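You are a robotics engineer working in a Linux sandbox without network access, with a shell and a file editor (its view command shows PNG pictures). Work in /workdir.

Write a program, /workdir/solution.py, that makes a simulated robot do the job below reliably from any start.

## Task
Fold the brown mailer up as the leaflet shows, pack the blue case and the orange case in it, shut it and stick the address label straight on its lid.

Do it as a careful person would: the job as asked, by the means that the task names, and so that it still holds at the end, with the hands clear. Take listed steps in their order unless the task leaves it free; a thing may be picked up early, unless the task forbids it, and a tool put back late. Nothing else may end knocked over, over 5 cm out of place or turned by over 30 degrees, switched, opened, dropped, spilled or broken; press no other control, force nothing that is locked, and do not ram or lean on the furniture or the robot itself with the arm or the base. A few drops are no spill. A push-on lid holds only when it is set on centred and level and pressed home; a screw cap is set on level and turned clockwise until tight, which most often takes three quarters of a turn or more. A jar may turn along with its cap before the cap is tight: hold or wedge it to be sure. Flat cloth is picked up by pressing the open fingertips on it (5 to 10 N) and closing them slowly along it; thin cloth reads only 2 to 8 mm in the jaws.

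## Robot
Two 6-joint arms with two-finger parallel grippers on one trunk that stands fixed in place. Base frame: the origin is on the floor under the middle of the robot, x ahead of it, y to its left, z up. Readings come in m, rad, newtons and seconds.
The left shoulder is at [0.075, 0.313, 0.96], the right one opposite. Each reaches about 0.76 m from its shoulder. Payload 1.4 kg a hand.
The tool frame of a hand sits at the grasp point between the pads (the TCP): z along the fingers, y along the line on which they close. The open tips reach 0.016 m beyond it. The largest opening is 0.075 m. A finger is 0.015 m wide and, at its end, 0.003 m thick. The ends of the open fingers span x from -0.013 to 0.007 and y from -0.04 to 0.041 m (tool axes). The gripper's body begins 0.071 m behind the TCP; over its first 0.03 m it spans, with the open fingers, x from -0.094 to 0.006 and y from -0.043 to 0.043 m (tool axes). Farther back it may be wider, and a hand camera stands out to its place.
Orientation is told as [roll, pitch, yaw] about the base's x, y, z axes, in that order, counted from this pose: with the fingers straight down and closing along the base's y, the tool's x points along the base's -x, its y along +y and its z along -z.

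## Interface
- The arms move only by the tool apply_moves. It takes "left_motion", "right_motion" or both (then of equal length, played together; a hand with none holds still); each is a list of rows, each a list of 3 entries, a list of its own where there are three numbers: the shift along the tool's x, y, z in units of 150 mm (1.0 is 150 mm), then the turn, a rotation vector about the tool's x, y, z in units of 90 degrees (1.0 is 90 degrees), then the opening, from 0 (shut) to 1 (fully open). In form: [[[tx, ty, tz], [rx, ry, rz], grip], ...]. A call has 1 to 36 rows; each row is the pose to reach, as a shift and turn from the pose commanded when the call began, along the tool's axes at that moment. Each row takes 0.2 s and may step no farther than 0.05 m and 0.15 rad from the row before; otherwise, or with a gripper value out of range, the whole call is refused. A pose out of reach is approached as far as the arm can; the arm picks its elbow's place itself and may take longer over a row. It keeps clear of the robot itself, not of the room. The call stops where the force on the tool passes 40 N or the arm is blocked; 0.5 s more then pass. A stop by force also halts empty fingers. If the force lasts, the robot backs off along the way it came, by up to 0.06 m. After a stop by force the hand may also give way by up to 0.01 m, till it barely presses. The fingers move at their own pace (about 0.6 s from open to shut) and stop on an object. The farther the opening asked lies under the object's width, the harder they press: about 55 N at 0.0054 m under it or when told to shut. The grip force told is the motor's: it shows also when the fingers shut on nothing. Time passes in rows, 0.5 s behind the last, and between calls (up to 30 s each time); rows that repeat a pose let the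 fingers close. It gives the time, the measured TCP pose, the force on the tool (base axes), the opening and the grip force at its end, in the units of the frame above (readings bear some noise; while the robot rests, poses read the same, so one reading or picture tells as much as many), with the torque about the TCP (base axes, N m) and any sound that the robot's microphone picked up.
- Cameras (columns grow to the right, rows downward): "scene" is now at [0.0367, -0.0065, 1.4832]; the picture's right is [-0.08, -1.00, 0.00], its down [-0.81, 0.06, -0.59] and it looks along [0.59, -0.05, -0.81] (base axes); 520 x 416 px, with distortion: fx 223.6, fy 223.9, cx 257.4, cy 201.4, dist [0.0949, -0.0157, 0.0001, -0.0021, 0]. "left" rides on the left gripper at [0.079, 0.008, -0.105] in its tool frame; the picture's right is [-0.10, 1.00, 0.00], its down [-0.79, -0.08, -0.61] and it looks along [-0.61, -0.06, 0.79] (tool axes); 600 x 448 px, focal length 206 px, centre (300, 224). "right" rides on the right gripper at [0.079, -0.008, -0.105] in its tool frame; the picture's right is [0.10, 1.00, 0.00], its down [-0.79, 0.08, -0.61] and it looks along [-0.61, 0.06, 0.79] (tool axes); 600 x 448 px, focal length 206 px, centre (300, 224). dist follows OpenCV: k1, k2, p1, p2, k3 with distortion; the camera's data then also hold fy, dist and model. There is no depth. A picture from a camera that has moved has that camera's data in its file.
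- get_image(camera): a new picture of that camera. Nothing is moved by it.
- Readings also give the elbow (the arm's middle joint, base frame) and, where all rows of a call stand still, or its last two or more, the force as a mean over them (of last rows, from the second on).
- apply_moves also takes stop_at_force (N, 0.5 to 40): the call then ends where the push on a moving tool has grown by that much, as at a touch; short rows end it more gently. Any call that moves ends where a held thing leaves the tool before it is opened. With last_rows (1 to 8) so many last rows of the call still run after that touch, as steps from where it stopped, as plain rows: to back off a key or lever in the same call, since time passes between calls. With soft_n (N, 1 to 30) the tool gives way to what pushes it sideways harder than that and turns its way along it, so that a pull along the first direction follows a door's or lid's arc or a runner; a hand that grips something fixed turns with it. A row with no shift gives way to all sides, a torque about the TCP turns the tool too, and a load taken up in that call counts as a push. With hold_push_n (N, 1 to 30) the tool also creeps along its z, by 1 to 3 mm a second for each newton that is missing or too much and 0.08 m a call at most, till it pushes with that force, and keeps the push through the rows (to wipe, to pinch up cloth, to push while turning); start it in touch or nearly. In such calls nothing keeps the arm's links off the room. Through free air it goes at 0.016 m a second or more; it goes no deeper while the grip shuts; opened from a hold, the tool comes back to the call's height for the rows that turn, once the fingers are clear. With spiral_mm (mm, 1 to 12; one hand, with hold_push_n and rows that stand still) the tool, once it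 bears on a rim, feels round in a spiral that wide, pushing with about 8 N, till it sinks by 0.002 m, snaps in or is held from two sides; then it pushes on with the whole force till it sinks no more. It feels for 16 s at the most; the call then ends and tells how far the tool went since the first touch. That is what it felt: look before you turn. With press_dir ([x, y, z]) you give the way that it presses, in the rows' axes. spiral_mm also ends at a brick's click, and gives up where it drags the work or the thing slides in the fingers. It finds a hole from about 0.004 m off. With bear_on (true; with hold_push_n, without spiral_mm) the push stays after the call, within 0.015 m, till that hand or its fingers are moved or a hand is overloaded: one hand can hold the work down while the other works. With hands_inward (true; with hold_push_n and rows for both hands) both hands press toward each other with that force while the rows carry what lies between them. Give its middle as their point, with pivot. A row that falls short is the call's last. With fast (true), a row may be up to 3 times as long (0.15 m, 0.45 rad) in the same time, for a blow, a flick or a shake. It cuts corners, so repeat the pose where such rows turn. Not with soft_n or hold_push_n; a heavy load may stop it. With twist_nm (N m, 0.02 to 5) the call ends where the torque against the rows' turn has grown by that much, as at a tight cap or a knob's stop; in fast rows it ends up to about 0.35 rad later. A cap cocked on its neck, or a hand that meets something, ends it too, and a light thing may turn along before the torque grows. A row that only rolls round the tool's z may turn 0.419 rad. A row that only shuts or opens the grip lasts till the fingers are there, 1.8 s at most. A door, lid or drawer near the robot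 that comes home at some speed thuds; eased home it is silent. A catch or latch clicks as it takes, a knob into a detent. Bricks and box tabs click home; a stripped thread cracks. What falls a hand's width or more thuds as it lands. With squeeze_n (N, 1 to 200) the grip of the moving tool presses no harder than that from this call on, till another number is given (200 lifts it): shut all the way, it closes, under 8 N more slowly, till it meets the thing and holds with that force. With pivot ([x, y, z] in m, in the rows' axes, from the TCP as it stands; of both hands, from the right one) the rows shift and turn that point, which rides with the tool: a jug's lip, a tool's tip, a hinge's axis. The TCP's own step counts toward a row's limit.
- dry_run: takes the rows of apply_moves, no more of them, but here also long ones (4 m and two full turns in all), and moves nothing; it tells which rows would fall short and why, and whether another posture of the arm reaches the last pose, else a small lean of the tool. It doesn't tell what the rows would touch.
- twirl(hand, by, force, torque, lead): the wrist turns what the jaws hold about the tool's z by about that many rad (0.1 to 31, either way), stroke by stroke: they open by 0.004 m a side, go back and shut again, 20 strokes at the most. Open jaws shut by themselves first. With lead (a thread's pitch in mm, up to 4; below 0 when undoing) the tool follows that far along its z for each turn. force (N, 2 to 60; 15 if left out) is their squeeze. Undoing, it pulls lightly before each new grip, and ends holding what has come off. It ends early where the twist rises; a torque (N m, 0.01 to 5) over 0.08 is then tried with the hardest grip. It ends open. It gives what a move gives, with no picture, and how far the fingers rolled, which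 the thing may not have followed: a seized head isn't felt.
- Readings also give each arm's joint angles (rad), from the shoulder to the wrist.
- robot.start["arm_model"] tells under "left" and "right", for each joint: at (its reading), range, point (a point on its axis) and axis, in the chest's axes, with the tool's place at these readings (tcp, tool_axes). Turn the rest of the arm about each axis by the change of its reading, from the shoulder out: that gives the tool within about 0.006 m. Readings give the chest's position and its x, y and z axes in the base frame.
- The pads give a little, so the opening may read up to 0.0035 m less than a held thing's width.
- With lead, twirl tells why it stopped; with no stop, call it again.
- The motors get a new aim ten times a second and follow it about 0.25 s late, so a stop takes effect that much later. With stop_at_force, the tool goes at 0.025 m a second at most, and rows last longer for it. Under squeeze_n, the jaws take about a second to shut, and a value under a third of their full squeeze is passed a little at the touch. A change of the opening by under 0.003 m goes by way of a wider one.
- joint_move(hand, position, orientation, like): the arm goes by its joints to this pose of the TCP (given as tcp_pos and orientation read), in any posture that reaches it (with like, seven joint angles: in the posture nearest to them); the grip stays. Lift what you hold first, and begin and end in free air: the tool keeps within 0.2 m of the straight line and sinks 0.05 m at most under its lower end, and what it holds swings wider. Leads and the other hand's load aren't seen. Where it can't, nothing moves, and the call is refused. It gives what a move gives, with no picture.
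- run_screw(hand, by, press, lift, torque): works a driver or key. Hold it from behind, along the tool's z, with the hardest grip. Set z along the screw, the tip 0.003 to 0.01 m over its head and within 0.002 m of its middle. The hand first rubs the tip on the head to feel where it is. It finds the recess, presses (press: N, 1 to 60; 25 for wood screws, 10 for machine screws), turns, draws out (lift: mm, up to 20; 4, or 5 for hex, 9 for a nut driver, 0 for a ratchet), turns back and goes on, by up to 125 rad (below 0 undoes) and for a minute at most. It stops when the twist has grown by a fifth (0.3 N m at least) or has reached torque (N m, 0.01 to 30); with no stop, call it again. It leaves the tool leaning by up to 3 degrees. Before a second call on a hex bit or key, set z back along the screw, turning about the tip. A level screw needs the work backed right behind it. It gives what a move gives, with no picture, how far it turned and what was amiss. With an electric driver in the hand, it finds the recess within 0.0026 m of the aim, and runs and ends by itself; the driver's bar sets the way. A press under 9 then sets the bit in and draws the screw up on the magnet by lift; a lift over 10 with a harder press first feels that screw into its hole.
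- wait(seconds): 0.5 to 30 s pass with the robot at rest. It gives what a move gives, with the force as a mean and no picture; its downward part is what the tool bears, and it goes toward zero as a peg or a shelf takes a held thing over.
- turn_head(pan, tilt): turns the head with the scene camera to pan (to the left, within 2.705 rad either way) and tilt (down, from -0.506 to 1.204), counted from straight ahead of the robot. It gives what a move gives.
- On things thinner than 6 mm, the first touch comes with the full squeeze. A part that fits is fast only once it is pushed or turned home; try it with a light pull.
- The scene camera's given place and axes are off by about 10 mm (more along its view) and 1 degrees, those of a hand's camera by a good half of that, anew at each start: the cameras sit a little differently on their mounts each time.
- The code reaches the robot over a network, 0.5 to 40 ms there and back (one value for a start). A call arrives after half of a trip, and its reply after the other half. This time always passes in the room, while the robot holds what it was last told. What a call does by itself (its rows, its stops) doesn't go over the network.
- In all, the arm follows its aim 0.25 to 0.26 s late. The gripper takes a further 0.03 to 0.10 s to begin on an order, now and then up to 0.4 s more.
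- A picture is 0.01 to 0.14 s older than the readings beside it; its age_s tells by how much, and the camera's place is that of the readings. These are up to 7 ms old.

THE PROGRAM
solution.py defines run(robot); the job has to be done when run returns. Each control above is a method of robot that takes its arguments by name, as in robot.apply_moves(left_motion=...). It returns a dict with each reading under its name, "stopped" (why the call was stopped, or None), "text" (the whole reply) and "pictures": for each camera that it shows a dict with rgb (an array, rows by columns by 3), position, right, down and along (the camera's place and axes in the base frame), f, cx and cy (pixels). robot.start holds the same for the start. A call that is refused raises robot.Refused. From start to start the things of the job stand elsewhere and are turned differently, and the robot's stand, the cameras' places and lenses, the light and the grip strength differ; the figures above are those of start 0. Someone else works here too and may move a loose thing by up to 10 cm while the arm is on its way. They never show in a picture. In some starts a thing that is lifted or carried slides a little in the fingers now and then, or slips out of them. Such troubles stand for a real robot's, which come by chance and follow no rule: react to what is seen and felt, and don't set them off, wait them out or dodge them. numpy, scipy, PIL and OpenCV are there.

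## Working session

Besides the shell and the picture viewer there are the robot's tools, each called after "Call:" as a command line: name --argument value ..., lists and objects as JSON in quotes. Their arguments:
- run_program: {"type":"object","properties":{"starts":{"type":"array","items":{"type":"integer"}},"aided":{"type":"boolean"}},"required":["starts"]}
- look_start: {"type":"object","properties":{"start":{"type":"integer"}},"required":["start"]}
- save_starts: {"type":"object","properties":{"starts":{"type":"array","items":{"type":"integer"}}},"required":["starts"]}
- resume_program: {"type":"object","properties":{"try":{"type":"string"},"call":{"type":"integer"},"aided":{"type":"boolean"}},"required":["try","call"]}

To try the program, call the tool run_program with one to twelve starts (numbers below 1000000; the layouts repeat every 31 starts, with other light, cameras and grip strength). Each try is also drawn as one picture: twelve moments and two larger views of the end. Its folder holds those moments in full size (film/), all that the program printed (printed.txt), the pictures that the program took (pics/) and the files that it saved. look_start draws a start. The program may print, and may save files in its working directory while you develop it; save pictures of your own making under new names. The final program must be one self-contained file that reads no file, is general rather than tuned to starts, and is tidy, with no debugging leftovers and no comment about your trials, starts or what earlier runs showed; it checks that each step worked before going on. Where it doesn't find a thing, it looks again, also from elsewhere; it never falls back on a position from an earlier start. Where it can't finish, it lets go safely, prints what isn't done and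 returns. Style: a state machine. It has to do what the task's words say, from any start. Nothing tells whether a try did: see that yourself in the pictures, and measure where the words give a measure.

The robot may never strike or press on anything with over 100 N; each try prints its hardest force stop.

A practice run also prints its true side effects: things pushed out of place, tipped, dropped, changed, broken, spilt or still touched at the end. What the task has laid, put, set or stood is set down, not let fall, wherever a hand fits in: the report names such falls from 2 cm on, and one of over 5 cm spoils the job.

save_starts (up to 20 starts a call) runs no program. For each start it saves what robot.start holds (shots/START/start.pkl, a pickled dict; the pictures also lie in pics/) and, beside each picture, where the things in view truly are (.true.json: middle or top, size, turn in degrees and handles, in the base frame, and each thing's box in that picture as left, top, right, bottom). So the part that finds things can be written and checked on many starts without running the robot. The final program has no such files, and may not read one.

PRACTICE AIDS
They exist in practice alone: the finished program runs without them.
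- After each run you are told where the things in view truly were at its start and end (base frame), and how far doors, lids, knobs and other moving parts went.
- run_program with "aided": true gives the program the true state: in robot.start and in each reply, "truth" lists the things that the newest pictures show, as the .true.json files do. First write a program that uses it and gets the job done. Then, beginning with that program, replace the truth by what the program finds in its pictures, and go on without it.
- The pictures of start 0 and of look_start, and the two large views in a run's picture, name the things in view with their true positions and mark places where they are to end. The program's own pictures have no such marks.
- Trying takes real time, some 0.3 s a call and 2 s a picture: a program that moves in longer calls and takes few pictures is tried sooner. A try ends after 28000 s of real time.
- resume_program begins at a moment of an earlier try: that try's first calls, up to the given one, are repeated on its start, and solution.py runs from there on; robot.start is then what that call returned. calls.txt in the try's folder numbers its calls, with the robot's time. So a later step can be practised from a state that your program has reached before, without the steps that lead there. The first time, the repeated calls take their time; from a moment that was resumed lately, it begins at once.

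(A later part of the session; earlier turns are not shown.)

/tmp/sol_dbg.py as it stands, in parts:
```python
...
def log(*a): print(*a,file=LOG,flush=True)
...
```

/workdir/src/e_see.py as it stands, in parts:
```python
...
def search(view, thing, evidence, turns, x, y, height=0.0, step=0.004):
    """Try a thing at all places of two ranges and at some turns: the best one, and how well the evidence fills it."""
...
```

```bash
cd /workdir; for s in 35 46 51; do echo == $s; awk '/STATE tuck_lid/{p=1} p{print} /STATE open_lid/{if(p) exit}' runs/112_start$s/log.txt | grep -v "\.go\|\.ease\|peer room" | cut -c1-125; done
```

```text
== 35
 658 STATE tuck_lid #368 at <x 458 y 76 yaw -75 plate 0 front 82 z 0 roll 0 pitch 0 back 83 lid -1 flap 48> back 82 flap 59 f
 662   fit n481/0.89 m 5 -2 -0 -0d back 83(82) lid -1(1) flap 48(59)
 664   .tuck_lid l(-11 81 179) lag(1 -0 -4) g75.1  | m 5 -2 -0 -0d
 665   .tuck_lid l(-12 64 166) lag(0 0 -5) g75.0 flap 75 lid 9 | m 5 -1 -0 -0d
 666   .tuck_lid l(-12 49 145) lag(-0 -2 -7) g67.9 back 85 flap 100 lid 12 | m 5 -2 -0 -0d
 668   .tuck_lid l(-12 42 140) lag(0 -1 -1) g48.9 flap 114 | m 5 -2 -0 -0d
 669   .tuck_lid l(-13 38 134) lag(-1 -2 -7) g22.4 flap 130 lid 9 | m 5 -2 -0 -0d
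 670   .tuck_lid l(-12 27 133) lag(0 8 1) g23.6 back 87 flap 133 lid 12 | m 5 -2 -0 -0d
 672   .tuck_lid l(-11 13 129) lag(1 10 7) g23.1 back 91 flap 136 lid 16 | m 5 -2 -0 -0d
 674   .tuck_lid l(-9 2 120) lag(3 11 11) g27.3 lid 24 | m 5 -1 -0 -0d
 675   .tuck_lid l(-8 -8 110) lag(4 9 13) g24.4 lid 36 | m 5 -1 -0 -0d
 676   .tuck_lid l(-8 -16 97) lag(4 7 12) g24.2 flap 139 lid 48 | m 5 -1 -0 1d
 677    >> stopped in row 2 (left hand): the held thing left the tool; the commanded pose is now the measured one
 678   .tuck_lid l(-6 -20 88) lag(6 6 15) g24.2 lid 56 | m 6 -2 -0 1d
 678   .tuck_lid l(-6 -30 79) lag(6 5 12) g33.8 flap 122 lid 62 | m 6 -3 -0 1d
 685   .meet_lid r(44 -13 76) lag(-1 4 1) g0.0 flap 108 lid 75 | m 6 -3 -0 1d
 687   .tuck_lid l(-41 -68 113) lag(-0 -2 -1) g33.4 flap 96 | m 6 -3 -0 1d
 692 STATE press_lid #387 at <x 458 y 76 yaw -75 plate 0 front 82 z 0 roll 0 pitch 0 back 83 lid 84 flap 86> back 91 flap 96 
 694   .press_lid r(45 -15 56) lag(-0 3 -0) g0.0 flap 88 lid 91 | m 6 -3 -0 1d
 695   .press_lid r(46 -29 56) lag(1 -2 -0) g0.0  | m 8 -10 -0 -3d
 708   .lift_off r(46 -26 110) lag(1 1 3) g0.0 flap 97 lid 70 | m 8 -10 -0 -3d
 712 STATE check_lid #393 at <x 458 y 76 yaw -75 plate 0 front 88 z 0 roll 0 pitch 0 back 90 lid 90 flap 90> back 91 flap 97 
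 712   fit n399/0.87 m 4 -2 -0 -1d back 92(91)
 717   fit n180/0.90 m 1 0 -3 -0d z 3() back 91(91) lid 70(70) flap 88(97)
 722 STATE open_lid #397 at <x 451 y 71 yaw -77 plate 0 front 88 z 0 roll 0 pitch 0 back 91 lid 70 flap 88> back 91 flap 97 f
== 46
 667 STATE tuck_lid #387 at <x 468 y 65 yaw -77 plate 0 front 82 z 0 roll 0 pitch 0 back 85 lid 1 flap 56> back 85 flap 60 fr
 671   fit n441/0.88 m -5 2 -0 1d back 85(85) lid 0(-0) flap 56(60)
 672   .tuck_lid l(-12 75 182) lag(-0 -1 -0) g75.3  | m -5 2 -0 1d
 674   .tuck_lid l(-12 59 168) lag(-0 1 -2) g75.3 flap 70 lid 8 | m -5 2 -0 1d
 675   .tuck_lid l(-13 48 148) lag(-1 1 -2) g67.1 flap 94 lid 12 | m -5 2 -0 1d
 676   .tuck_lid l(-13 42 141) lag(-1 2 2) g48.6 flap 111 | m -5 2 -0 1d
 677   .tuck_lid l(-13 36 134) lag(-1 -1 -5) g24.1 flap 128 lid 8 | m -5 2 -0 1d
 678   .tuck_lid l(-13 26 133) lag(-1 8 1) g24.0 back 87 lid 12 | m -5 2 -0 1d
 679   .tuck_lid l(-13 14 130) lag(-1 11 9) g24.1 back 91 flap 132 | m -5 2 -0 1d
 680   .tuck_lid l(-12 6 125) lag(-0 15 16) g24.1 flap 136 lid 22 | m -5 2 -0 1d
 681   .tuck_lid l(-10 -6 114) lag(2 12 17) g24.1 lid 33 | m -5 2 -0 1d
 682   .tuck_lid l(-8 -13 99) lag(4 10 14) g24.1 flap 140 lid 46 | m -3 3 -0 1d
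 683   .tuck_lid l(-7 -19 88) lag(5 7 15) g24.3 lid 56 | m -3 4 -0 1d
 684   .tuck_lid l(-6 -26 80) lag(6 8 12) g33.8 flap 123 lid 62 | m -3 4 -0 1d
 690   .meet_lid r(47 -18 71) lag(2 -2 -4) g0.0 flap 111 lid 79 | m -3 4 -0 1d
 692   .tuck_lid l(-41 -66 113) lag(-0 0 -1) g33.1 flap 95 | m -3 4 -0 1d
 698 STATE press_lid #405 at <x 468 y 65 yaw -77 plate 0 front 82 z 0 roll 0 pitch 0 back 83 lid 84 flap 86> back 91 flap 95 
 699   .press_lid r(48 -20 54) lag(3 -1 -3) g0.0 flap 88 lid 91 | m -3 4 -0 1d
 700   .press_lid r(47 -28 55) lag(2 -1 -2) g0.0  | m -2 -0 -0 -1d
 713   .lift_off r(47 -27 101) lag(2 0 -6) g0.0 flap 97 lid 72 | m -2 -0 -0 -1d
 717 STATE check_lid #411 at <x 468 y 65 yaw -77 plate 0 front 88 z 0 roll 0 pitch 0 back 90 lid 90 flap 90> back 91 flap 97 
 717   fit n414/0.89 m -4 2 -0 0d back 92(91)
 722   fit n197/0.80 m -2 7 -4 -0d z 4() back 92(91) lid 72(72) flap 93(97)
 727 STATE press_lid #415 at <x 466 y 63 yaw -78 plate 0 front 88 z 0 roll 0 pitch 0 back 92 lid 72 flap 93> back 91 flap 97 
 733   .meet_lid r(49 -31 66) lag(4 -7 -12) g0.2 flap 93 lid 84 | m -4 2 -0 0d
 735   .press_lid r(51 -30 54) lag(6 -11 -3) g0.2 flap 88 lid 91 | m -4 2 -0 0d
 736   .press_lid r(49 -34 54) lag(4 -7 -2) g0.2  | m -4 2 -0 0d
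 749   .lift_off r(47 -28 103) lag(2 -1 -3) g0.2 flap 97 lid 74 | m -4 2 -0 0d
 753 STATE check_lid #423 at <x 466 y 63 yaw -78 plate 0 front 88 z 0 roll 0 pitch 0 back 90 lid 90 flap 90> back 91 flap 97 
 753   fit n418/0.89 m -4 2 -0 0d back 92(91)
 758   fit n191/0.80 m -4 8 -4 1d z 4() back 92(91) lid 74(74) flap 92(97)
 763 STATE press_lid #427 at <x 466 y 62 yaw -78 plate 0 front 88 z 0 roll 0 pitch 0 back 92 lid 74 flap 92> back 91 flap 97 
 769   .meet_lid r(50 -32 64) lag(5 -7 -12) g0.3 flap 92 lid 85 | m -4 1 -0 0d
 771   .press_lid r(52 -31 54) lag(7 -12 -3) g0.3 flap 88 lid 91 | m -4 1 -0 0d
 772   .press_lid r(50 -34 54) lag(5 -7 -2) g0.3  | m -4 1 -0 0d
 784   .lift_off r(48 -28 102) lag(3 -1 -5) g0.3 flap 97 lid 74 | m -4 1 -0 0d
 789 STATE check_lid #435 at <x 466 y 62 yaw -78 plate 0 front 88 z 0 roll 0 pitch 0 back 90 lid 90 flap 90> back 91 flap 97 
 789   fit n414/0.88 m -4 1 -0 0d back 92(91)
 794   fit n211/0.82 m -2 7 -4 0d z 4() back 93(91) lid 73(74) flap 92(97)
 799 STATE open_lid #439 at <x 465 y 62 yaw -78 plate 0 front 88 z 0 roll 0 pitch 0 back 93 lid 73 flap 92> back 91 flap 97 f
== 51
 706 STATE tuck_lid #389 at <x 471 y 69 yaw -78 plate 0 front 82 z 0 roll 0 pitch 0 back 84 lid -1 flap 56> back 82 flap 61 f
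 710   fit n418/0.83 m 3 -2 -0 0d back 85(82) lid -2(2) flap 56(61)
 712   .tuck_lid l(-12 81 183) lag(-0 -0 -0) g75.1  | m 3 -2 -0 0d
 713   .tuck_lid l(-14 66 169) lag(-2 3 -2) g75.1 flap 74 lid 7 | m 3 -2 -0 0d
 714   .tuck_lid l(-15 52 148) lag(-3 1 -3) g67.7 flap 97 lid 11 | m 3 -2 -0 0d
 716   .tuck_lid l(-14 47 143) lag(-2 4 2) g49.0 flap 112 | m 3 -2 -0 0d
 717   .tuck_lid l(-14 43 136) lag(-2 3 -5) g22.1 flap 131 | m 3 -2 -0 0d
 718   .tuck_lid l(-14 28 133) lag(-2 10 1) g23.8 back 87 | m 3 -2 -0 0d
 720   .tuck_lid l(-14 14 129) lag(-2 11 7) g23.8 back 91 flap 134 lid 15 | m 3 -2 -0 0d
 720   .tuck_lid l(-13 3 123) lag(-1 12 14) g24.3 lid 24 | m 3 -2 -0 0d
 722   .tuck_lid l(-12 -6 114) lag(0 11 17) g23.9 flap 136 lid 34 | m 3 -2 -0 0d
 722   .tuck_lid l(-9 -13 99) lag(3 10 14) g23.9 flap 141 lid 46 | m 3 -2 -0 0d
 723   .tuck_lid l(-9 -16 88) lag(3 10 16) g24.3 lid 56 | m 4 -1 -0 0d
 725   .tuck_lid l(-7 -26 80) lag(5 8 12) g33.3 flap 121 lid 62 | m 3 0 -0 0d
 731   .meet_lid r(44 -16 74) lag(-1 1 -0) g0.0 flap 107 lid 77 | m 3 0 -0 0d
 733   .tuck_lid l(-39 -65 116) lag(2 1 2) g33.0 flap 96 | m 3 -1 -0 0d
 739 STATE press_lid #407 at <x 471 y 69 yaw -78 plate 0 front 82 z 0 roll 0 pitch 0 back 83 lid 84 flap 86> back 91 flap 96 
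 740   .press_lid r(46 -17 56) lag(1 2 -1) g0.0 flap 88 lid 91 | m 3 -1 -0 0d
 742   .press_lid r(45 -28 56) lag(0 -1 -0) g0.0  | m 5 -5 -0 -2d
 754   .lift_off r(46 -25 106) lag(1 2 -1) g0.0 flap 97 lid 72 | m 5 -5 -0 -2d
 759 STATE check_lid #413 at <x 471 y 69 yaw -78 plate 0 front 88 z 0 roll 0 pitch 0 back 90 lid 90 flap 90> back 91 flap 97 
 759   fit n373/0.88 m 2 -2 -0 -0d back 92(91)
 762   fit n216/0.93 m 1 -0 -1 -0d z 1() back 92(91) lid 70(72) flap 90(97)
 766 STATE open_lid #417 at <x 469 y 66 yaw -80 plate 0 front 88 z 0 roll 0 pitch 0 back 92 lid 70 flap 90> back 91 flap 97 f
```

```bash
cd /workdir; cat > dev/tuck.py <<'E'
import sys,glob,re
for d in sorted(glob.glob('/workdir/runs/%s_start*'%sys.argv[1])):
    st={}; out=[]
    for l in open(d+'/log.txt'):
        body=l.split('>')[-1] if 'STATE' in l else l.split('|')[0]
        if 'STATE' in l or ' .' in l[:9]:
            for k,v in re.findall(r'\b(flap|lid|back|lw|rw) (-?\d+)',body): st[k]=int(v)
        if 'STATE tuck_lid' in l: out.append('\n   w%d/%d'%(st['lw'],st['rw'])); n=0
        if '.tuck_lid' in l:
            n+=1
            if 4<=n<=12: out.append('%d:%d%s'%(st.get('lid',0)+st['back']-83,st['flap'],'' if n!=5 else '(g%s)'%re.search(r' g([\d.]+)',l)[1]))
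            if n==12: out.append(l.split('|')[1].strip())
    print(d[-7:],' '.join(out).strip())
E
python dev/tuck.py 112
```

```text
start34 w91/100 13:112 13:117(g24.8) 18:117 28:117 37:117 51:117 66:108 79:102 79:89 m 11 6 -0 -2d
start35 w97/99 14:114 11:130(g22.4) 16:133 24:136 32:136 44:136 56:139 64:139 70:122 m 6 -3 -0 1d 
   w97/97 6:107 1:113(g46.6) 10:113 19:113 28:113 37:113 47:113 57:113 59:113 m 6 -10 -0 1d
start38 w100/95 12:110 9:117(g25.1) 17:117 26:117 36:117 45:117 63:109 74:106 76:91 m 5 7 -0 -0d
start40 w100/94 10:112 13:117(g24.2) 22:117 31:117 41:117 53:117 69:107 77:107 77:89 m -1 11 -0 -3d
start43 w100/100 10:110 10:117(g25.6) 18:117 27:117 36:117 47:117 64:110 75:106 76:91 m 6 12 -0 -1d
start45 w100/100 10:112 15:117(g24.5) 18:117 26:117 36:117 46:117 63:111 75:105 75:97 m 11 15 -0 -0d
start46 w99/93 14:111 10:128(g24.1) 16:128 20:132 30:136 41:136 54:140 64:140 70:123 m -3 4 -0 1d
start47 w99/100 11:111 11:117(g25.2) 17:117 27:117 38:117 48:117 64:112 74:107 74:91 m -1 6 -0 -1d
start49 w100/100 14:114 14:117(g24.7) 20:117 30:117 41:117 51:117 67:112 77:108 77:89 m -0 3 -0 -0d
start51 w99/92 10:112 10:131(g22.1) 15:131 23:134 32:134 42:136 54:141 64:141 70:121 m 3 0 -0 0d 
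   w97/92 12:116 17:135(g24.3) 26:135 34:135 42:135 50:135 59:135 69:132 75:112 m 3 -2 -0 1d 
   w97/92 11:116 17:132(g24.3) 26:132 34:132 43:132 52:132 63:130 72:130 76:109 m 4 -0 -0 0d
start52 w100/100 7:111 7:117(g24.7) 16:117 26:117 36:117 46:117 63:110 76:104 76:89 m 9 13 -0 1d
start56 w100/96 10:108 10:117(g24.1) 16:117 25:117 34:117 44:117 61:112 71:112 71:97 m 14 15 -0 -1d
```

```bash
cd /workdir; wc -l src/*; cat mk.sh; sed -n '/def hold_flap/,/def review_box/p' src/j_job.py
```

```text
   114 src/a_geom.py
   192 src/b_rig.py
   180 src/c_model.py
   121 src/d_plan.py
   275 src/e_see.py
   252 src/f_cell.py
   151 src/g_poses.py
   237 src/h_layout.py
   355 src/i_skills.py
   697 src/j_job.py
  2574 total
#!/bin/bash
# development build: library + hooks + stdin
cd /workdir; cat - > /tmp/exp.py; cat src/[a-y]_*.py dev/hooks.py /tmp/exp.py > solution.py; python -c "compile(open('solution.py').read(),'s','exec')"
    def hold_flap(self, hand, x):
        """Pinch the tuck flap. The hand goes along with the lid as the pinch bends it, so that the box stays where it is."""
        def opened(m):
            return flap_grip(m.but(flap=max(10, m["flap"])), hand, x, np.clip(flap_slope(m), 25, 60), 0.8)

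        self.go(hand, opened(self.mailer).back(0.06))
        m = self.confirm({"back": 3, "lid": 4, "flap": 8})
        self.run(hand, opened(m), step=0.015)
        tilt = np.clip(flap_slope(m), 20, 60)
        bend = tilt - flap_slope(m)
        self.fold(lid=m["lid"] + 0.35 * bend, flap=m["flap"] + 0.65 * bend)
        if not self.shut(hand, 40, flap_grip(self.mailer, hand, x, tilt)):
            raise Trouble("the %s hand missed the tuck flap" % hand)
        if self.mailer["lid"] < 20:
            self.run(hand, flap_grip(self.mailer, hand, x, tilt, push=(0, -3)))

    def measure_lid(self):
        """See the box with its lid standing open, and how far its wings are folded."""
        wings = [hand + " wing" for hand in HANDS]
        return self.measure({"back": 3, "lid": 4, "flap": 8} | dict.fromkeys(wings, 10),
                            [[{wing: angle} for angle in (0, 30, 60, 95)] for wing in wings])

    def fold_wings(self):
        """Fold each wing of the lid in, while the other hand steadies the lid by its tuck flap."""
        for turn, hand in enumerate(("right", "left") * 3):
            s, wing = -SIDE[hand], hand + " wing"
            enough = 92 if turn < 4 else 84
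            before = self.measure_lid()
            if before[wing] < enough:
                self.hold_flap(OTHER[hand], -25 * s)
                m = self.measure({"back": 3, "lid": 5, "flap": 8})
                self.overbend(hand, wing, (s * (LID_X + 32), 160), 178, 2.2, aim(lean(60, 90 - 100 * s), -s * EX), (30, 45, 60, 75),
                              counter=self[OTHER[hand]].goal.but(push=m.way(0, -3.5, -3)))
                self.park(hand)
                self.let_go(OTHER[hand], 0.8, 0.07)
                self.fold(back=83, lid=0, flap=max(8, before["flap"]))
                self.park()
            elif self.mailer[OTHER[hand] + " wing"] >= enough:
                self.fold(WINGS_IN)
                return "bend_flap"
        raise Trouble("the lid's wings don't stay folded")

    def bend_flap(self):
        """Crease the tuck flap with the right hand."""
        self.hold_flap("right", BENDING_X)
        m = self.mailer.but(back=81)
        for lid, tilt in ((-4, 35), (-14, 55), (-18, 72), (-20, 87)):
            if tilt > flap_slope(m):
                self.run("right", flap_grip(m.but(lid=lid, flap=tilt + 9 - lid), "right", BENDING_X, tilt, push=(0.7, -2.5)), step=0.015)
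        self.wait(3)
        self.run("right", flap_grip(m.but(back=83, lid=0, flap=62), "right", BENDING_X, 55), step=0.02)
        self.let_go("right", 0.8, 0.07)
        self.fold(back=83, lid=0, flap=56)
        self.park("right")
        self.measure({"back": 3, "lid": 4, "flap": 10})
        return "tuck_lid"

    def tuck_lid(self):
        """Hold the flap bent between the left fingertips and bring the lid down, till the right hand takes it over."""
        def standing(m):
            return m.but(back=83, lid=max(0, m["back"] + m["lid"] - 83), flap=56)

        self.presses = 0
        self.go("left", flap_press(standing(self.mailer), 15, 1, off=25))
        m = standing(self.confirm({"back": 3, "lid": 4, "flap": 8}))
        self.run("left", flap_press(m, 5, 1, off=4), step=0.01)
        for lid, flap, tilt, grip, press, down in ((5, 72, 5, 1, 0.3, 1.5), (8, 95, 0, 0.9, 1, 2), (8, 112, 0, 0.65, 1.3, 2)):
            self.run("left", flap_press(m.but(lid=m["lid"] + lid, flap=flap), tilt, grip, press=press, down=down), step=0.01)
        m = m.but(back=84, lid=m["lid"] + 9, flap=117)
        self.run("left", flap_span(m, 0, 0.37, 5), flap_span(m, 0, 0.32, 6), step=0.01, rest=1)
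        _, behind, below = (self["left"].goal.tip - self["left"].tip()) @ m.R
        if behind > 0.007 and below < -0.002:
            self.fold(lid=m["lid"] - 4, flap=50)
            raise Trouble("the tuck flap doesn't bend")
        for lid, tilt, inward in ((25, 6, 3), (38, 15, 2), (50, 24, 1.5), (60, 33, 1), (69, 43, 1), (78, 52, 1)):
            self.run("left", flap_span(m.but(lid=max(lid, m["lid"])), tilt, 0.32, inward), step=0.01)
            if lid > 40 and self.lag("left") > 0.025:
                self.fold(back=86, lid=lid - 20, flap=80)
                raise Trouble("the lid catches on the box")
        self.run("left", flap_span(m.but(lid=80, flap=92), 50, 0.45), rest=1)
        self.mailer = m.but(back=83, lid=84, flap=86)
        self.meet_lid()
        self.run("left", self["left"].goal.back(0.02), self["left"].goal.back(0.05).but(EZ * 0.02), step=0.01)
        self.park("left")
        return "press_lid"

    def meet_lid(self):
        self.go("right", lid_press(self.mailer, off=25), margin=0.005)
        self.run("right", lid_press(self.mailer, off=4), lid_press(self.mailer, press=3), step=0.008)

    def press_lid(self):
        """Press the lid home with the right hand, and draw it toward the front wall, which seats the flap."""
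        if self.parked("right"):
            self.meet_lid()
        m = self.mailer.but(back=83)
        self.run("right", *[lid_press(m.but(lid=lid), press=force) for lid, force in ((90, 3), (95, 4), (98, 6))], step=0.008, rest=1)
        way = self["right"].goal
        self.run("right", way.but(m.way(0, -0.008, 0), push=m.way(0, -2.5, -7)), step=0.004, rest=2)
        self.wait(10)
        self.presses += 1
        self.lift_off("right", 0.05)
        self.fold(SHUT)
        self.park()
        return "check_lid"

    def check_lid(self):
        """Look at the lid from the side, to see whether it has stayed down."""
        m = self.measure({"back": 3})
        view = self.peer("left", m.at(0, -10, 58), m.at(-215, -45, 125))
        stances = [{"lid": lid, "flap": flap} for lid in range(0, 61, 15) for flap in (0, 25, 55)]
        stances += [{"lid": lid, "flap": 90} for lid in (75, 90)]
        seen = self.measure({"z": 0.004, "back": 2, "lid": 6, "flap": 10}, [stances], view)
        gaping = 180 - seen["back"] - seen["lid"]
        self.mailer = m.but({name: seen[name] for name in ("back", "lid", "flap")})
        self.park("left")
        self.done.discard("lid")
        if 4.5 < gaping < 18 and self.presses < 3:
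            return "press_lid"
        if gaping > 12:
            return "open_lid" if gaping < 72 else "fold_wings"
        self.done.add("lid")
        self.presses = 0
        self.fold(SHUT)
        return None if "label" in self.done else "take_label"

    def open_lid(self):
        """Raise a lid whose flap has missed the box and hold it upright till it stays so, with the left hand bearing on the box."""
        if self.visits["open_lid"] > 2 * TRIES:
            raise Trouble("the lid doesn't stay shut")
        rest = at_tip(self.mailer.at(-80, -30, 58), self.mailer.R @ across("left", 25, 38))
        self.go("left", rest.but(EZ * 0.02), margin=0.008)
        self.press_on(rest, "left", 9)
        self.hold_flap("right", BENDING_X)
        m = self.mailer
        tilt = flap_slope(m)

        def way(lid):
            return flap_grip(m.but(back=83, lid=lid, flap=tilt + 7 - lid), "right", BENDING_X, tilt)

        self.run("right", *[way(lid) for lid in np.linspace(m["back"] + m["lid"] - 83, -14, 7)], step=0.012)
        self.wait(10)
        self.run("right", way(10), step=0.02)
        self.let_go("right", 0.8, 0.07)
        self.fold(back=83, lid=10, flap=45)
        self.lift_off("left", 0.02)
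        self.park()
        return "check_lid"

    def review_box(self):
```

```bash
cd /workdir; cat src/g_poses.py; cat src/c_model.py
```

```text
# ---------------------------------------------------------------- waypoints on the mailer (degrees and millimetres)

FRONT_GRASP = (42, 19, 33)
HANG = {"roll": 17, "pitch": -32}
SIDE_SWING = {"left": 25, "right": 28}
FLAP_LEAN = {"left": 32, "right": 44}
BENDING_X = -6
PACKING_LEAN = 25
CASE_LEANS = (25, 10, 40, -5, 55, -20, -35)


def heading(azimuth, rise, swing=0, camera=1):
    """Tool axes with one pad above the other: the wrist lies toward an azimuth, raised, then swung toward the camera's side."""
    return rot_z(azimuth * DEG) @ aim(lean(90 - rise, 0), EY * camera) @ rot_y(-swing * DEG)


def across(hand, forward, outward):
    """Tool axes with the jaws across the front and back of the box, leaning to its front and to the hand's own side."""
    s = -SIDE[hand]
    return rot_x(forward * DEG) @ rot_y(s * outward * DEG) @ aim(-EZ, s * EX)


def astride(hand, outward, forward):
    """Tool axes with the jaws across a side wall, leaning to the hand's own side and to the front."""
    return rot_y(-SIDE[hand] * outward * DEG) @ rot_x(forward * DEG) @ aim(-EZ, -EY)


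def finger_toward(R, way):
    return np.sign(R[:, 1] @ way)


def turned(way, point, vector, shift=(0, 0, 0)):
    Q = rot(vector)
    return Way(point + Q @ (way.p - point) + shift, Q @ way.R, way.grip, way.push)


def side_folds(hand, outer, rolled):
    """The folds of a side: its outer wall, and the two creases that roll the inner wall over it."""
    return {hand + " outer": outer, hand + " top": rolled / 2, hand + " inner": rolled / 2}


def side_done(hand):
    return side_folds(hand, 90, 180) | {hand + " front ear": 89, hand + " back ear": 89, "back": 83}


def end_way(m, lift, r, tilt, grip, above=0, inward=0, up=0, down=0):
    """The left hand's lower fingertip at the end of the flat left side, which is lifted by an angle."""
    along, normal = rot_y(lift * DEG) @ -EX, rot_y(lift * DEG) @ EZ
    R = m.R @ heading(180, 90 - tilt)
    return at_tip(m.at(*[-FLOOR_X, -24, 1.5] + along * r + normal * above), R, grip, finger_toward(R, -EZ),
                  m.way(*normal * up - along * inward - EZ * down))


def hanging(m):
    """The blank as it hangs from the left hand, with its flap on the table and its front wall up in the air."""
    return m.but(HANG, propped=1)


def lifted_way(m):
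    """The left hand holding the hanging blank by the end of its left side."""
    return at_tip(m.at(-184, -22, 8), m.R @ rot_x(-2 * DEG) @ heading(180, 3), push=(0, 0, 0.3))


def front_way(m, grasp, push=(0, 0)):
    """The right hand on the front wall, wherever the folds put that. The push is to the back and up."""
    x, r, swing = grasp
    point, Q = m.on("front", x, -FLOOR_Y - r)
    return at_tip(point, Q @ heading(-90, 0, swing), push=m.way(0, *push))


def spun(m, to, t):
    """The mailer part of the way to another place, turning about the middle of its back crease."""
    return m.placed((0, FLOOR_Y), m.at(0, FLOOR_Y, 0) * (1 - t) + to.at(0, FLOOR_Y, 0) * t, m["yaw"] + (to["yaw"] - m["yaw"]) * t)


def swung_back(m, to, t):
    """The mailer, held by its front wall, part of the way from being creased to another place: it turns first."""
    place = m.placed((0, FLOOR_Y), spun(m, to, t ** 4).at(0, FLOOR_Y, 0), m["yaw"] + (to["yaw"] - m["yaw"]) * t)
    return place.but(plate=84 - 36 * t ** 0.5, front=2, z=0.01)


def side_way(m, hand, outer, rolled, tilt, r=38, y=-8, off=6, above=0, grip=0, press=0, pull=(0, 0)):
    """A fingertip on the outside of a side's inner wall, r from its crease. The pull is outward and up."""
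    s = -SIDE[hand]
    point, Q = m.but(side_folds(hand, outer, rolled)).on(hand + " inner", s * (145 + r), y, -off)
    R = m.R @ astride(hand, tilt, SIDE_SWING[hand])
    return at_tip(point + EZ * above / 1000, R, grip, finger_toward(R, m.R @ rot_y(s * tilt * DEG) @ EX * -s),
                  Q[:, 2] * press + m.way(s * pull[0], 0, pull[1]))


def roll_way(m, hand, rolled, r, outside, pull):
    """One fingertip on the inner wall of an upright side, and the other one some way outside the side."""
    inside = abs(m.own(side_way(m, hand, 92, rolled, 0, r, off=0).tip)[0])
    return side_way(m, hand, 92, rolled, 0, r, off=0, grip=(85 + outside - inside) / 75, pull=pull)


def side_grip(m, hand, grip=0):
    """The jaws round a finished side wall; further forward if the lid's wing is in the way."""
    y, forward = (-15, 50) if m[hand + " wing"] > 45 else (0, 25)
    return at_tip(m.at(-SIDE[hand] * 80, y, 14), m.R @ astride(hand, 0, forward), grip)


def case_grip(case, grip, forward=PACKING_LEAN):
    """The jaws round a case, leaning along it."""
    return at_tip(case.at(0, 0, 8), case.R @ astride("left", 0, forward), grip)


def flap_slope(m):
    """How far the tuck flap leans forward."""
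    return m["back"] + m["lid"] + m["flap"] - 90


def flap_grip(m, hand, x, tilt, grip=0.0, push=(0, 0)):
    """The jaws round the tuck flap, near its crease. The push is to the back and up."""
    point = m.on("flap", x, FLAP_Y + 12 + 2.5 * grip)[0]
    return at_tip(point, m.R @ across(hand, tilt, FLAP_LEAN[hand]), grip, push=m.way(0, *push))


def flap_press(m, tilt, grip, off=2, press=0, down=0):
    """The left hand's front fingertip on the outside of the tuck flap."""
    point, Q = m.on("flap", -12, FLAP_Y + 37, -off)
    R = m.R @ across("left", tilt, 35)
    return at_tip(point, R, grip, finger_toward(R, m.way(0, -1, 0)), Q[:, 2] * press - EZ * down)


def flap_span(m, tilt, grip, inward=0):
    """The left hand's front fingertip on the tuck flap and its other one on the lid, which keeps the flap bent.
    The push is along the lid."""
    (root, F), (crease, Q) = m.on("flap", -12, FLAP_Y, 0), m.on("lid", -12, FLAP_Y, 0)
    R = m.R @ across("left", tilt, 35)
    front = finger_toward(R, m.way(0, -1, 0))
    r = (crease - root + front * R[:, 1] * grip * OPENING) @ Q[:, 2] / (F[:, 1] @ Q[:, 2])
    return at_tip(root + F[:, 1] * r, R, grip, front, -Q[:, 1] * inward)


def lid_press(m, off=0, press=0):
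    """The right hand's closed fingertips on the lid."""
    point, Q = m.on("lid", 45, LID_Y + 75, -off)
    return at_tip(point, m.R @ across("right", 0, 40), push=Q[:, 2] * press)


def label_way(thing, hold, point, grip, rise=25, down=0):
    """The right hand as it holds the label (swing, camera's side), at a point in the label's own frame or in the box's."""
    swing, camera = hold
    return at_tip(thing.at(*point), thing.R @ heading(-90, rise, swing * camera, camera), grip, push=-EZ * down)


def wipe_way(m, x, y, z, down=0):
    return at_tip(m.at(x, y, z), m.R @ aim(lean(30, 160), -EX), push=-EZ * down)


# ---------------------------------------------------------------- shapes of the mailer and the arms

CARD = 0.003
FLOOR_X, FLOOR_Y, EAR_X, WALL = 83.3, 49.4, 80.0, 55.2
LID_X, LID_Y, FLAP_Y = 72.0, 104.7, 200.2


def both_ways(half):
    return half + [(-x, y) for x, y in half[::-1] if x]


def panel_table():
    """Each panel: its parent, a point and the axis of its crease, and its outline in the flat blank (mm)."""
    panels = {
        "floor": (None, (0, FLOOR_Y), -EX, both_ways([(FLOOR_X, -FLOOR_Y), (FLOOR_X, FLOOR_Y)])),
        "front": ("floor", (0, -FLOOR_Y), -EX, both_ways([(0, -93.5), (8, -97), (12, -104), (80, -104), (80, -FLOOR_Y)])),
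        "back": ("floor", (0, FLOOR_Y), EX, both_ways([(80, FLOOR_Y), (80, LID_Y)])),
        "lid": ("back", (0, LID_Y), EX, both_ways([(LID_X, LID_Y), (LID_X, FLAP_Y)])),
        "flap": ("lid", (0, FLAP_Y), EX, both_ways([(67.3, FLAP_Y), (67.3, 225), (64.5, 237), (57, 245), (45, 248)]))}
    ear = [(80, 52.7), (120, 52.7), (124.3, 57), (124.3, 87), (100, 101), (80, 102.5)]
    at_sides = {
        "front ear": ("front", EAR_X, [(x, -y) for x, y in ear[::-1]]),
        "back ear": ("back", EAR_X, ear),
        "outer": ("floor", FLOOR_X, [(FLOOR_X, -51.2), (138.5, -51.2), (138.5, 51.2), (FLOOR_X, 51.2)]),
        "top": ("outer", 138.5, [(138.5, -47), (145, -47), (145, 47), (138.5, 47)]),
        "inner": ("top", 145, [(145, -46.7), (198.3, -44), (198.3, -9), (201, -9), (201, 9), (198.3, 9), (198.3, 44), (145, 46.7)]),
        "wing": ("lid", LID_X, [(72, 107), (80, 108), (90, 113.5), (105, 128.5), (117, 147), (117, 176.5), (72, 193)])}
    for hand in HANDS:
        s = -SIDE[hand]
        for name, (parent, crease, outline) in at_sides.items():
            parent = parent if parent in panels else hand + " " + parent
            panels[hand + " " + name] = (parent, (s * crease, 0), -s * EY, [(s * x, y) for x, y in outline[::s]])
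    return {name: (parent, np.array([*point, 500 * CARD]) / 1000, axis, np.array([[x, y, 500 * CARD] for x, y in outline]) / 1000)
            for name, (parent, point, axis, outline) in panels.items()}


PANELS = panel_table()


class Thing:
    """Something on the table: its place in metres, its turns and folds in degrees. Its own points are in millimetres."""

    def __init__(self, **state):
        self.state = state
        self.middle = np.array([self["x"], self["y"], TABLE + self["z"]])
        self.R = rot_z(self["yaw"] * DEG) @ rot_y(self["roll"] * DEG) @ rot_x(self["pitch"] * DEG)

    def __getitem__(self, name):
        return self.state.get(name, 0.0)

    def but(self, changes=None, **more):
        return type(self)(**self.state | (changes or {}) | more)

    def at(self, x, y, z):
        return self.middle + self.way(x, y, z) / 1000

    def way(self, x, y, z):
        return self.R @ np.array([x, y, z], float)

    def own(self, point):
        return (point - self.middle) @ self.R * 1000

    def placed(self, own, point, yaw):
        """The thing turned to a yaw, with one of its own points at a point of the table."""
        x, y = np.array(point[:2]) - rot_z(yaw * DEG)[:2, :2] @ own / 1000
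        return self.but(x=x, y=y, yaw=yaw)

    def toward(self, other, t):
        return self.but(x=self["x"] + (other["x"] - self["x"]) * t, y=self["y"] + (other["y"] - self["y"]) * t,
                        yaw=self["yaw"] + wrap(other["yaw"] - self["yaw"], 360) * t)


class Block(Thing):
    """A box that stands on its middle point."""
    SIZE = np.zeros(3)

    def slabs(self):
        """The plates that it is made of: their axes, origin, outline in their middle plane and thickness."""
        corners = np.array([(1, -1, 1), (1, 1, 1), (-1, 1, 1), (-1, -1, 1)]) * self.SIZE / 2
        return [(self.R, self.middle, corners, self.SIZE[2])]

    def distance(self, points):
        own = (points - self.middle) @ self.R
        out = np.c_[abs(own[:, :2]) - self.SIZE[:2] / 2, own[:, 2] - self.SIZE[2]]
        return np.linalg.norm(np.maximum(out, 0), axis=1) + np.minimum(out.max(1), 0)


class Case(Block):
    SIZE = np.array([0.044, 0.078, 0.017])


class Feeder(Block):
    SIZE = np.array([0.12, 0.118, 0.075])


class Label(Block):
    SIZE = np.array([0.05, 0.07, 0.0004])


class Mailer(Thing):
    """The blank with its folds. Its x runs to its right side, its y to the lid. "plate" lifts the floor off the back wall.
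    With "propped", its height is such that its lowest corner touches the table."""

    def __init__(self, **state):
        super().__init__(**state)
        if self["propped"]:
            self.middle[2] += TABLE + CARD / 2 - min((outline @ R[2] + t[2]).min() for R, t, outline, _ in self.slabs())
            del self.frames

    @cached_property
    def frames(self):
        """For each panel the turn and shift that take it from the flat blank to its place in the room."""
        frames = {None: (self.R, self.middle)}
        for name, (parent, point, axis, _) in PANELS.items():
            R, t = frames[parent]
            angle = self[name] + (self["plate"] if name in ("floor", "back") else 0)
            turn = rot(axis * angle * DEG)
            frames[name] = R @ turn, t + R @ (point - turn @ point)
        del frames[None]
        return frames

    def slabs(self):
        return [(R, t, PANELS[name][3], CARD) for name, (R, t) in self.frames.items()]

    def on(self, panel, x, y, z=1.5):
        """Where a point of the flat blank is now, and the axes of its panel."""
        R, t = self.frames[panel]
        return R @ [x, y, z] / 1000 + t, R


def polygon_distance(points, outline):
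    """Distance of plane points from a polygon, below zero inside it."""
    a, d = outline[None, :, :2], (np.roll(outline, -1, 0) - outline)[None, :, :2]
    w = points[:, None, :2] - a
    t = np.clip(np.sum(w * d, 2) / np.sum(d * d, 2), 0, 1)
    distance = np.linalg.norm(w - t[..., None] * d, axis=2).min(1)
    crossing = ((w[..., 1] < 0) != (w[..., 1] < d[..., 1])) & (w[..., 0] < w[..., 1] * d[..., 0] / (d[..., 1] + 1e-12))
    return np.where(crossing.sum(1) % 2, -distance, distance)


def clearing(way, mailer, panel):
    """How far beside a panel the fingers pass through its plane; below zero if they pierce it."""
    R, t = mailer.frames[panel]
    tip, back = (way.tip - t) @ R, -way.R[:, 2] @ R
    length = (CARD / 2 - tip[2]) / (back[2] + 1e-9)
    return polygon_distance((tip + back * length)[None], PANELS[panel][3])[0] if 0 < length < 0.08 else 1.0


def finger_balls():
    """Balls (x, y, z, radius) that fill one finger, with its pad in the plane y = 0."""
    balls = []
    for z, flare in ((14.5, -7), (11, -11), (6, -16), (0, -21), (-8, -28), (-18, -37), (-30, -49), (-44, -66), (-60, -90)):
        r = min(1.5 + 0.13 * (14.5 - z), 11)
        balls += [(x, r, z, r) for x in np.linspace(flare + r, 6 - r, 2 + int((6 - flare) / (2 * r + 2)))]
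    return np.array(balls + [(x, 11, -78, 13) for x in np.linspace(-81, -7, 4)]) / 1000


FINGER_BALLS = finger_balls()
HAND_BALLS = np.array([(x, y, -86, 16) for x in (-78, -55, -32, -10) for y in (-28, -9, 9, 28)]
                      + [(-44, 0, z, 31) for z in (-112, -135, -160, -185)]
                      + [(x, 0, -105, 12) for x in (0, 20, 40, 60)] + [(82, 0, -115, 27)]) / 1000
CAMERA_BALL = 2 * len(FINGER_BALLS) + len(HAND_BALLS) - 1


def arm_balls(hand, way):
    """Balls that fill an arm at a waypoint."""
    finger = FINGER_BALLS + [0, way.grip * OPENING / 2, 0, 0]
    balls = np.vstack([finger, finger * [1, -1, 1, 1], HAND_BALLS])
    balls[:, :3] = balls[:, :3] @ way.R.T + way.p
    points, axes = chain(hand, joints_for(hand, way.p, way.R))[2:]
    outward = SIDE[hand] * axes[4]
    links = [(*(points[4] + outward * d), 0.033) for d in (0.04, 0.065)] + [(*(points[3] + points[4]) / 2 + outward * 0.035, 0.036)]
    links += [(*(points[3] + (points[2] - points[3]) * t), 0.042 + 0.015 * t) for t in np.linspace(0, 1, 8)]
    return np.vstack([balls, links])


def gap_between(a, b):
    return (np.linalg.norm(a[:, None, :3] - b[None, :, :3], axis=2) - a[:, 3:] - b[:, 3]).min()
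```

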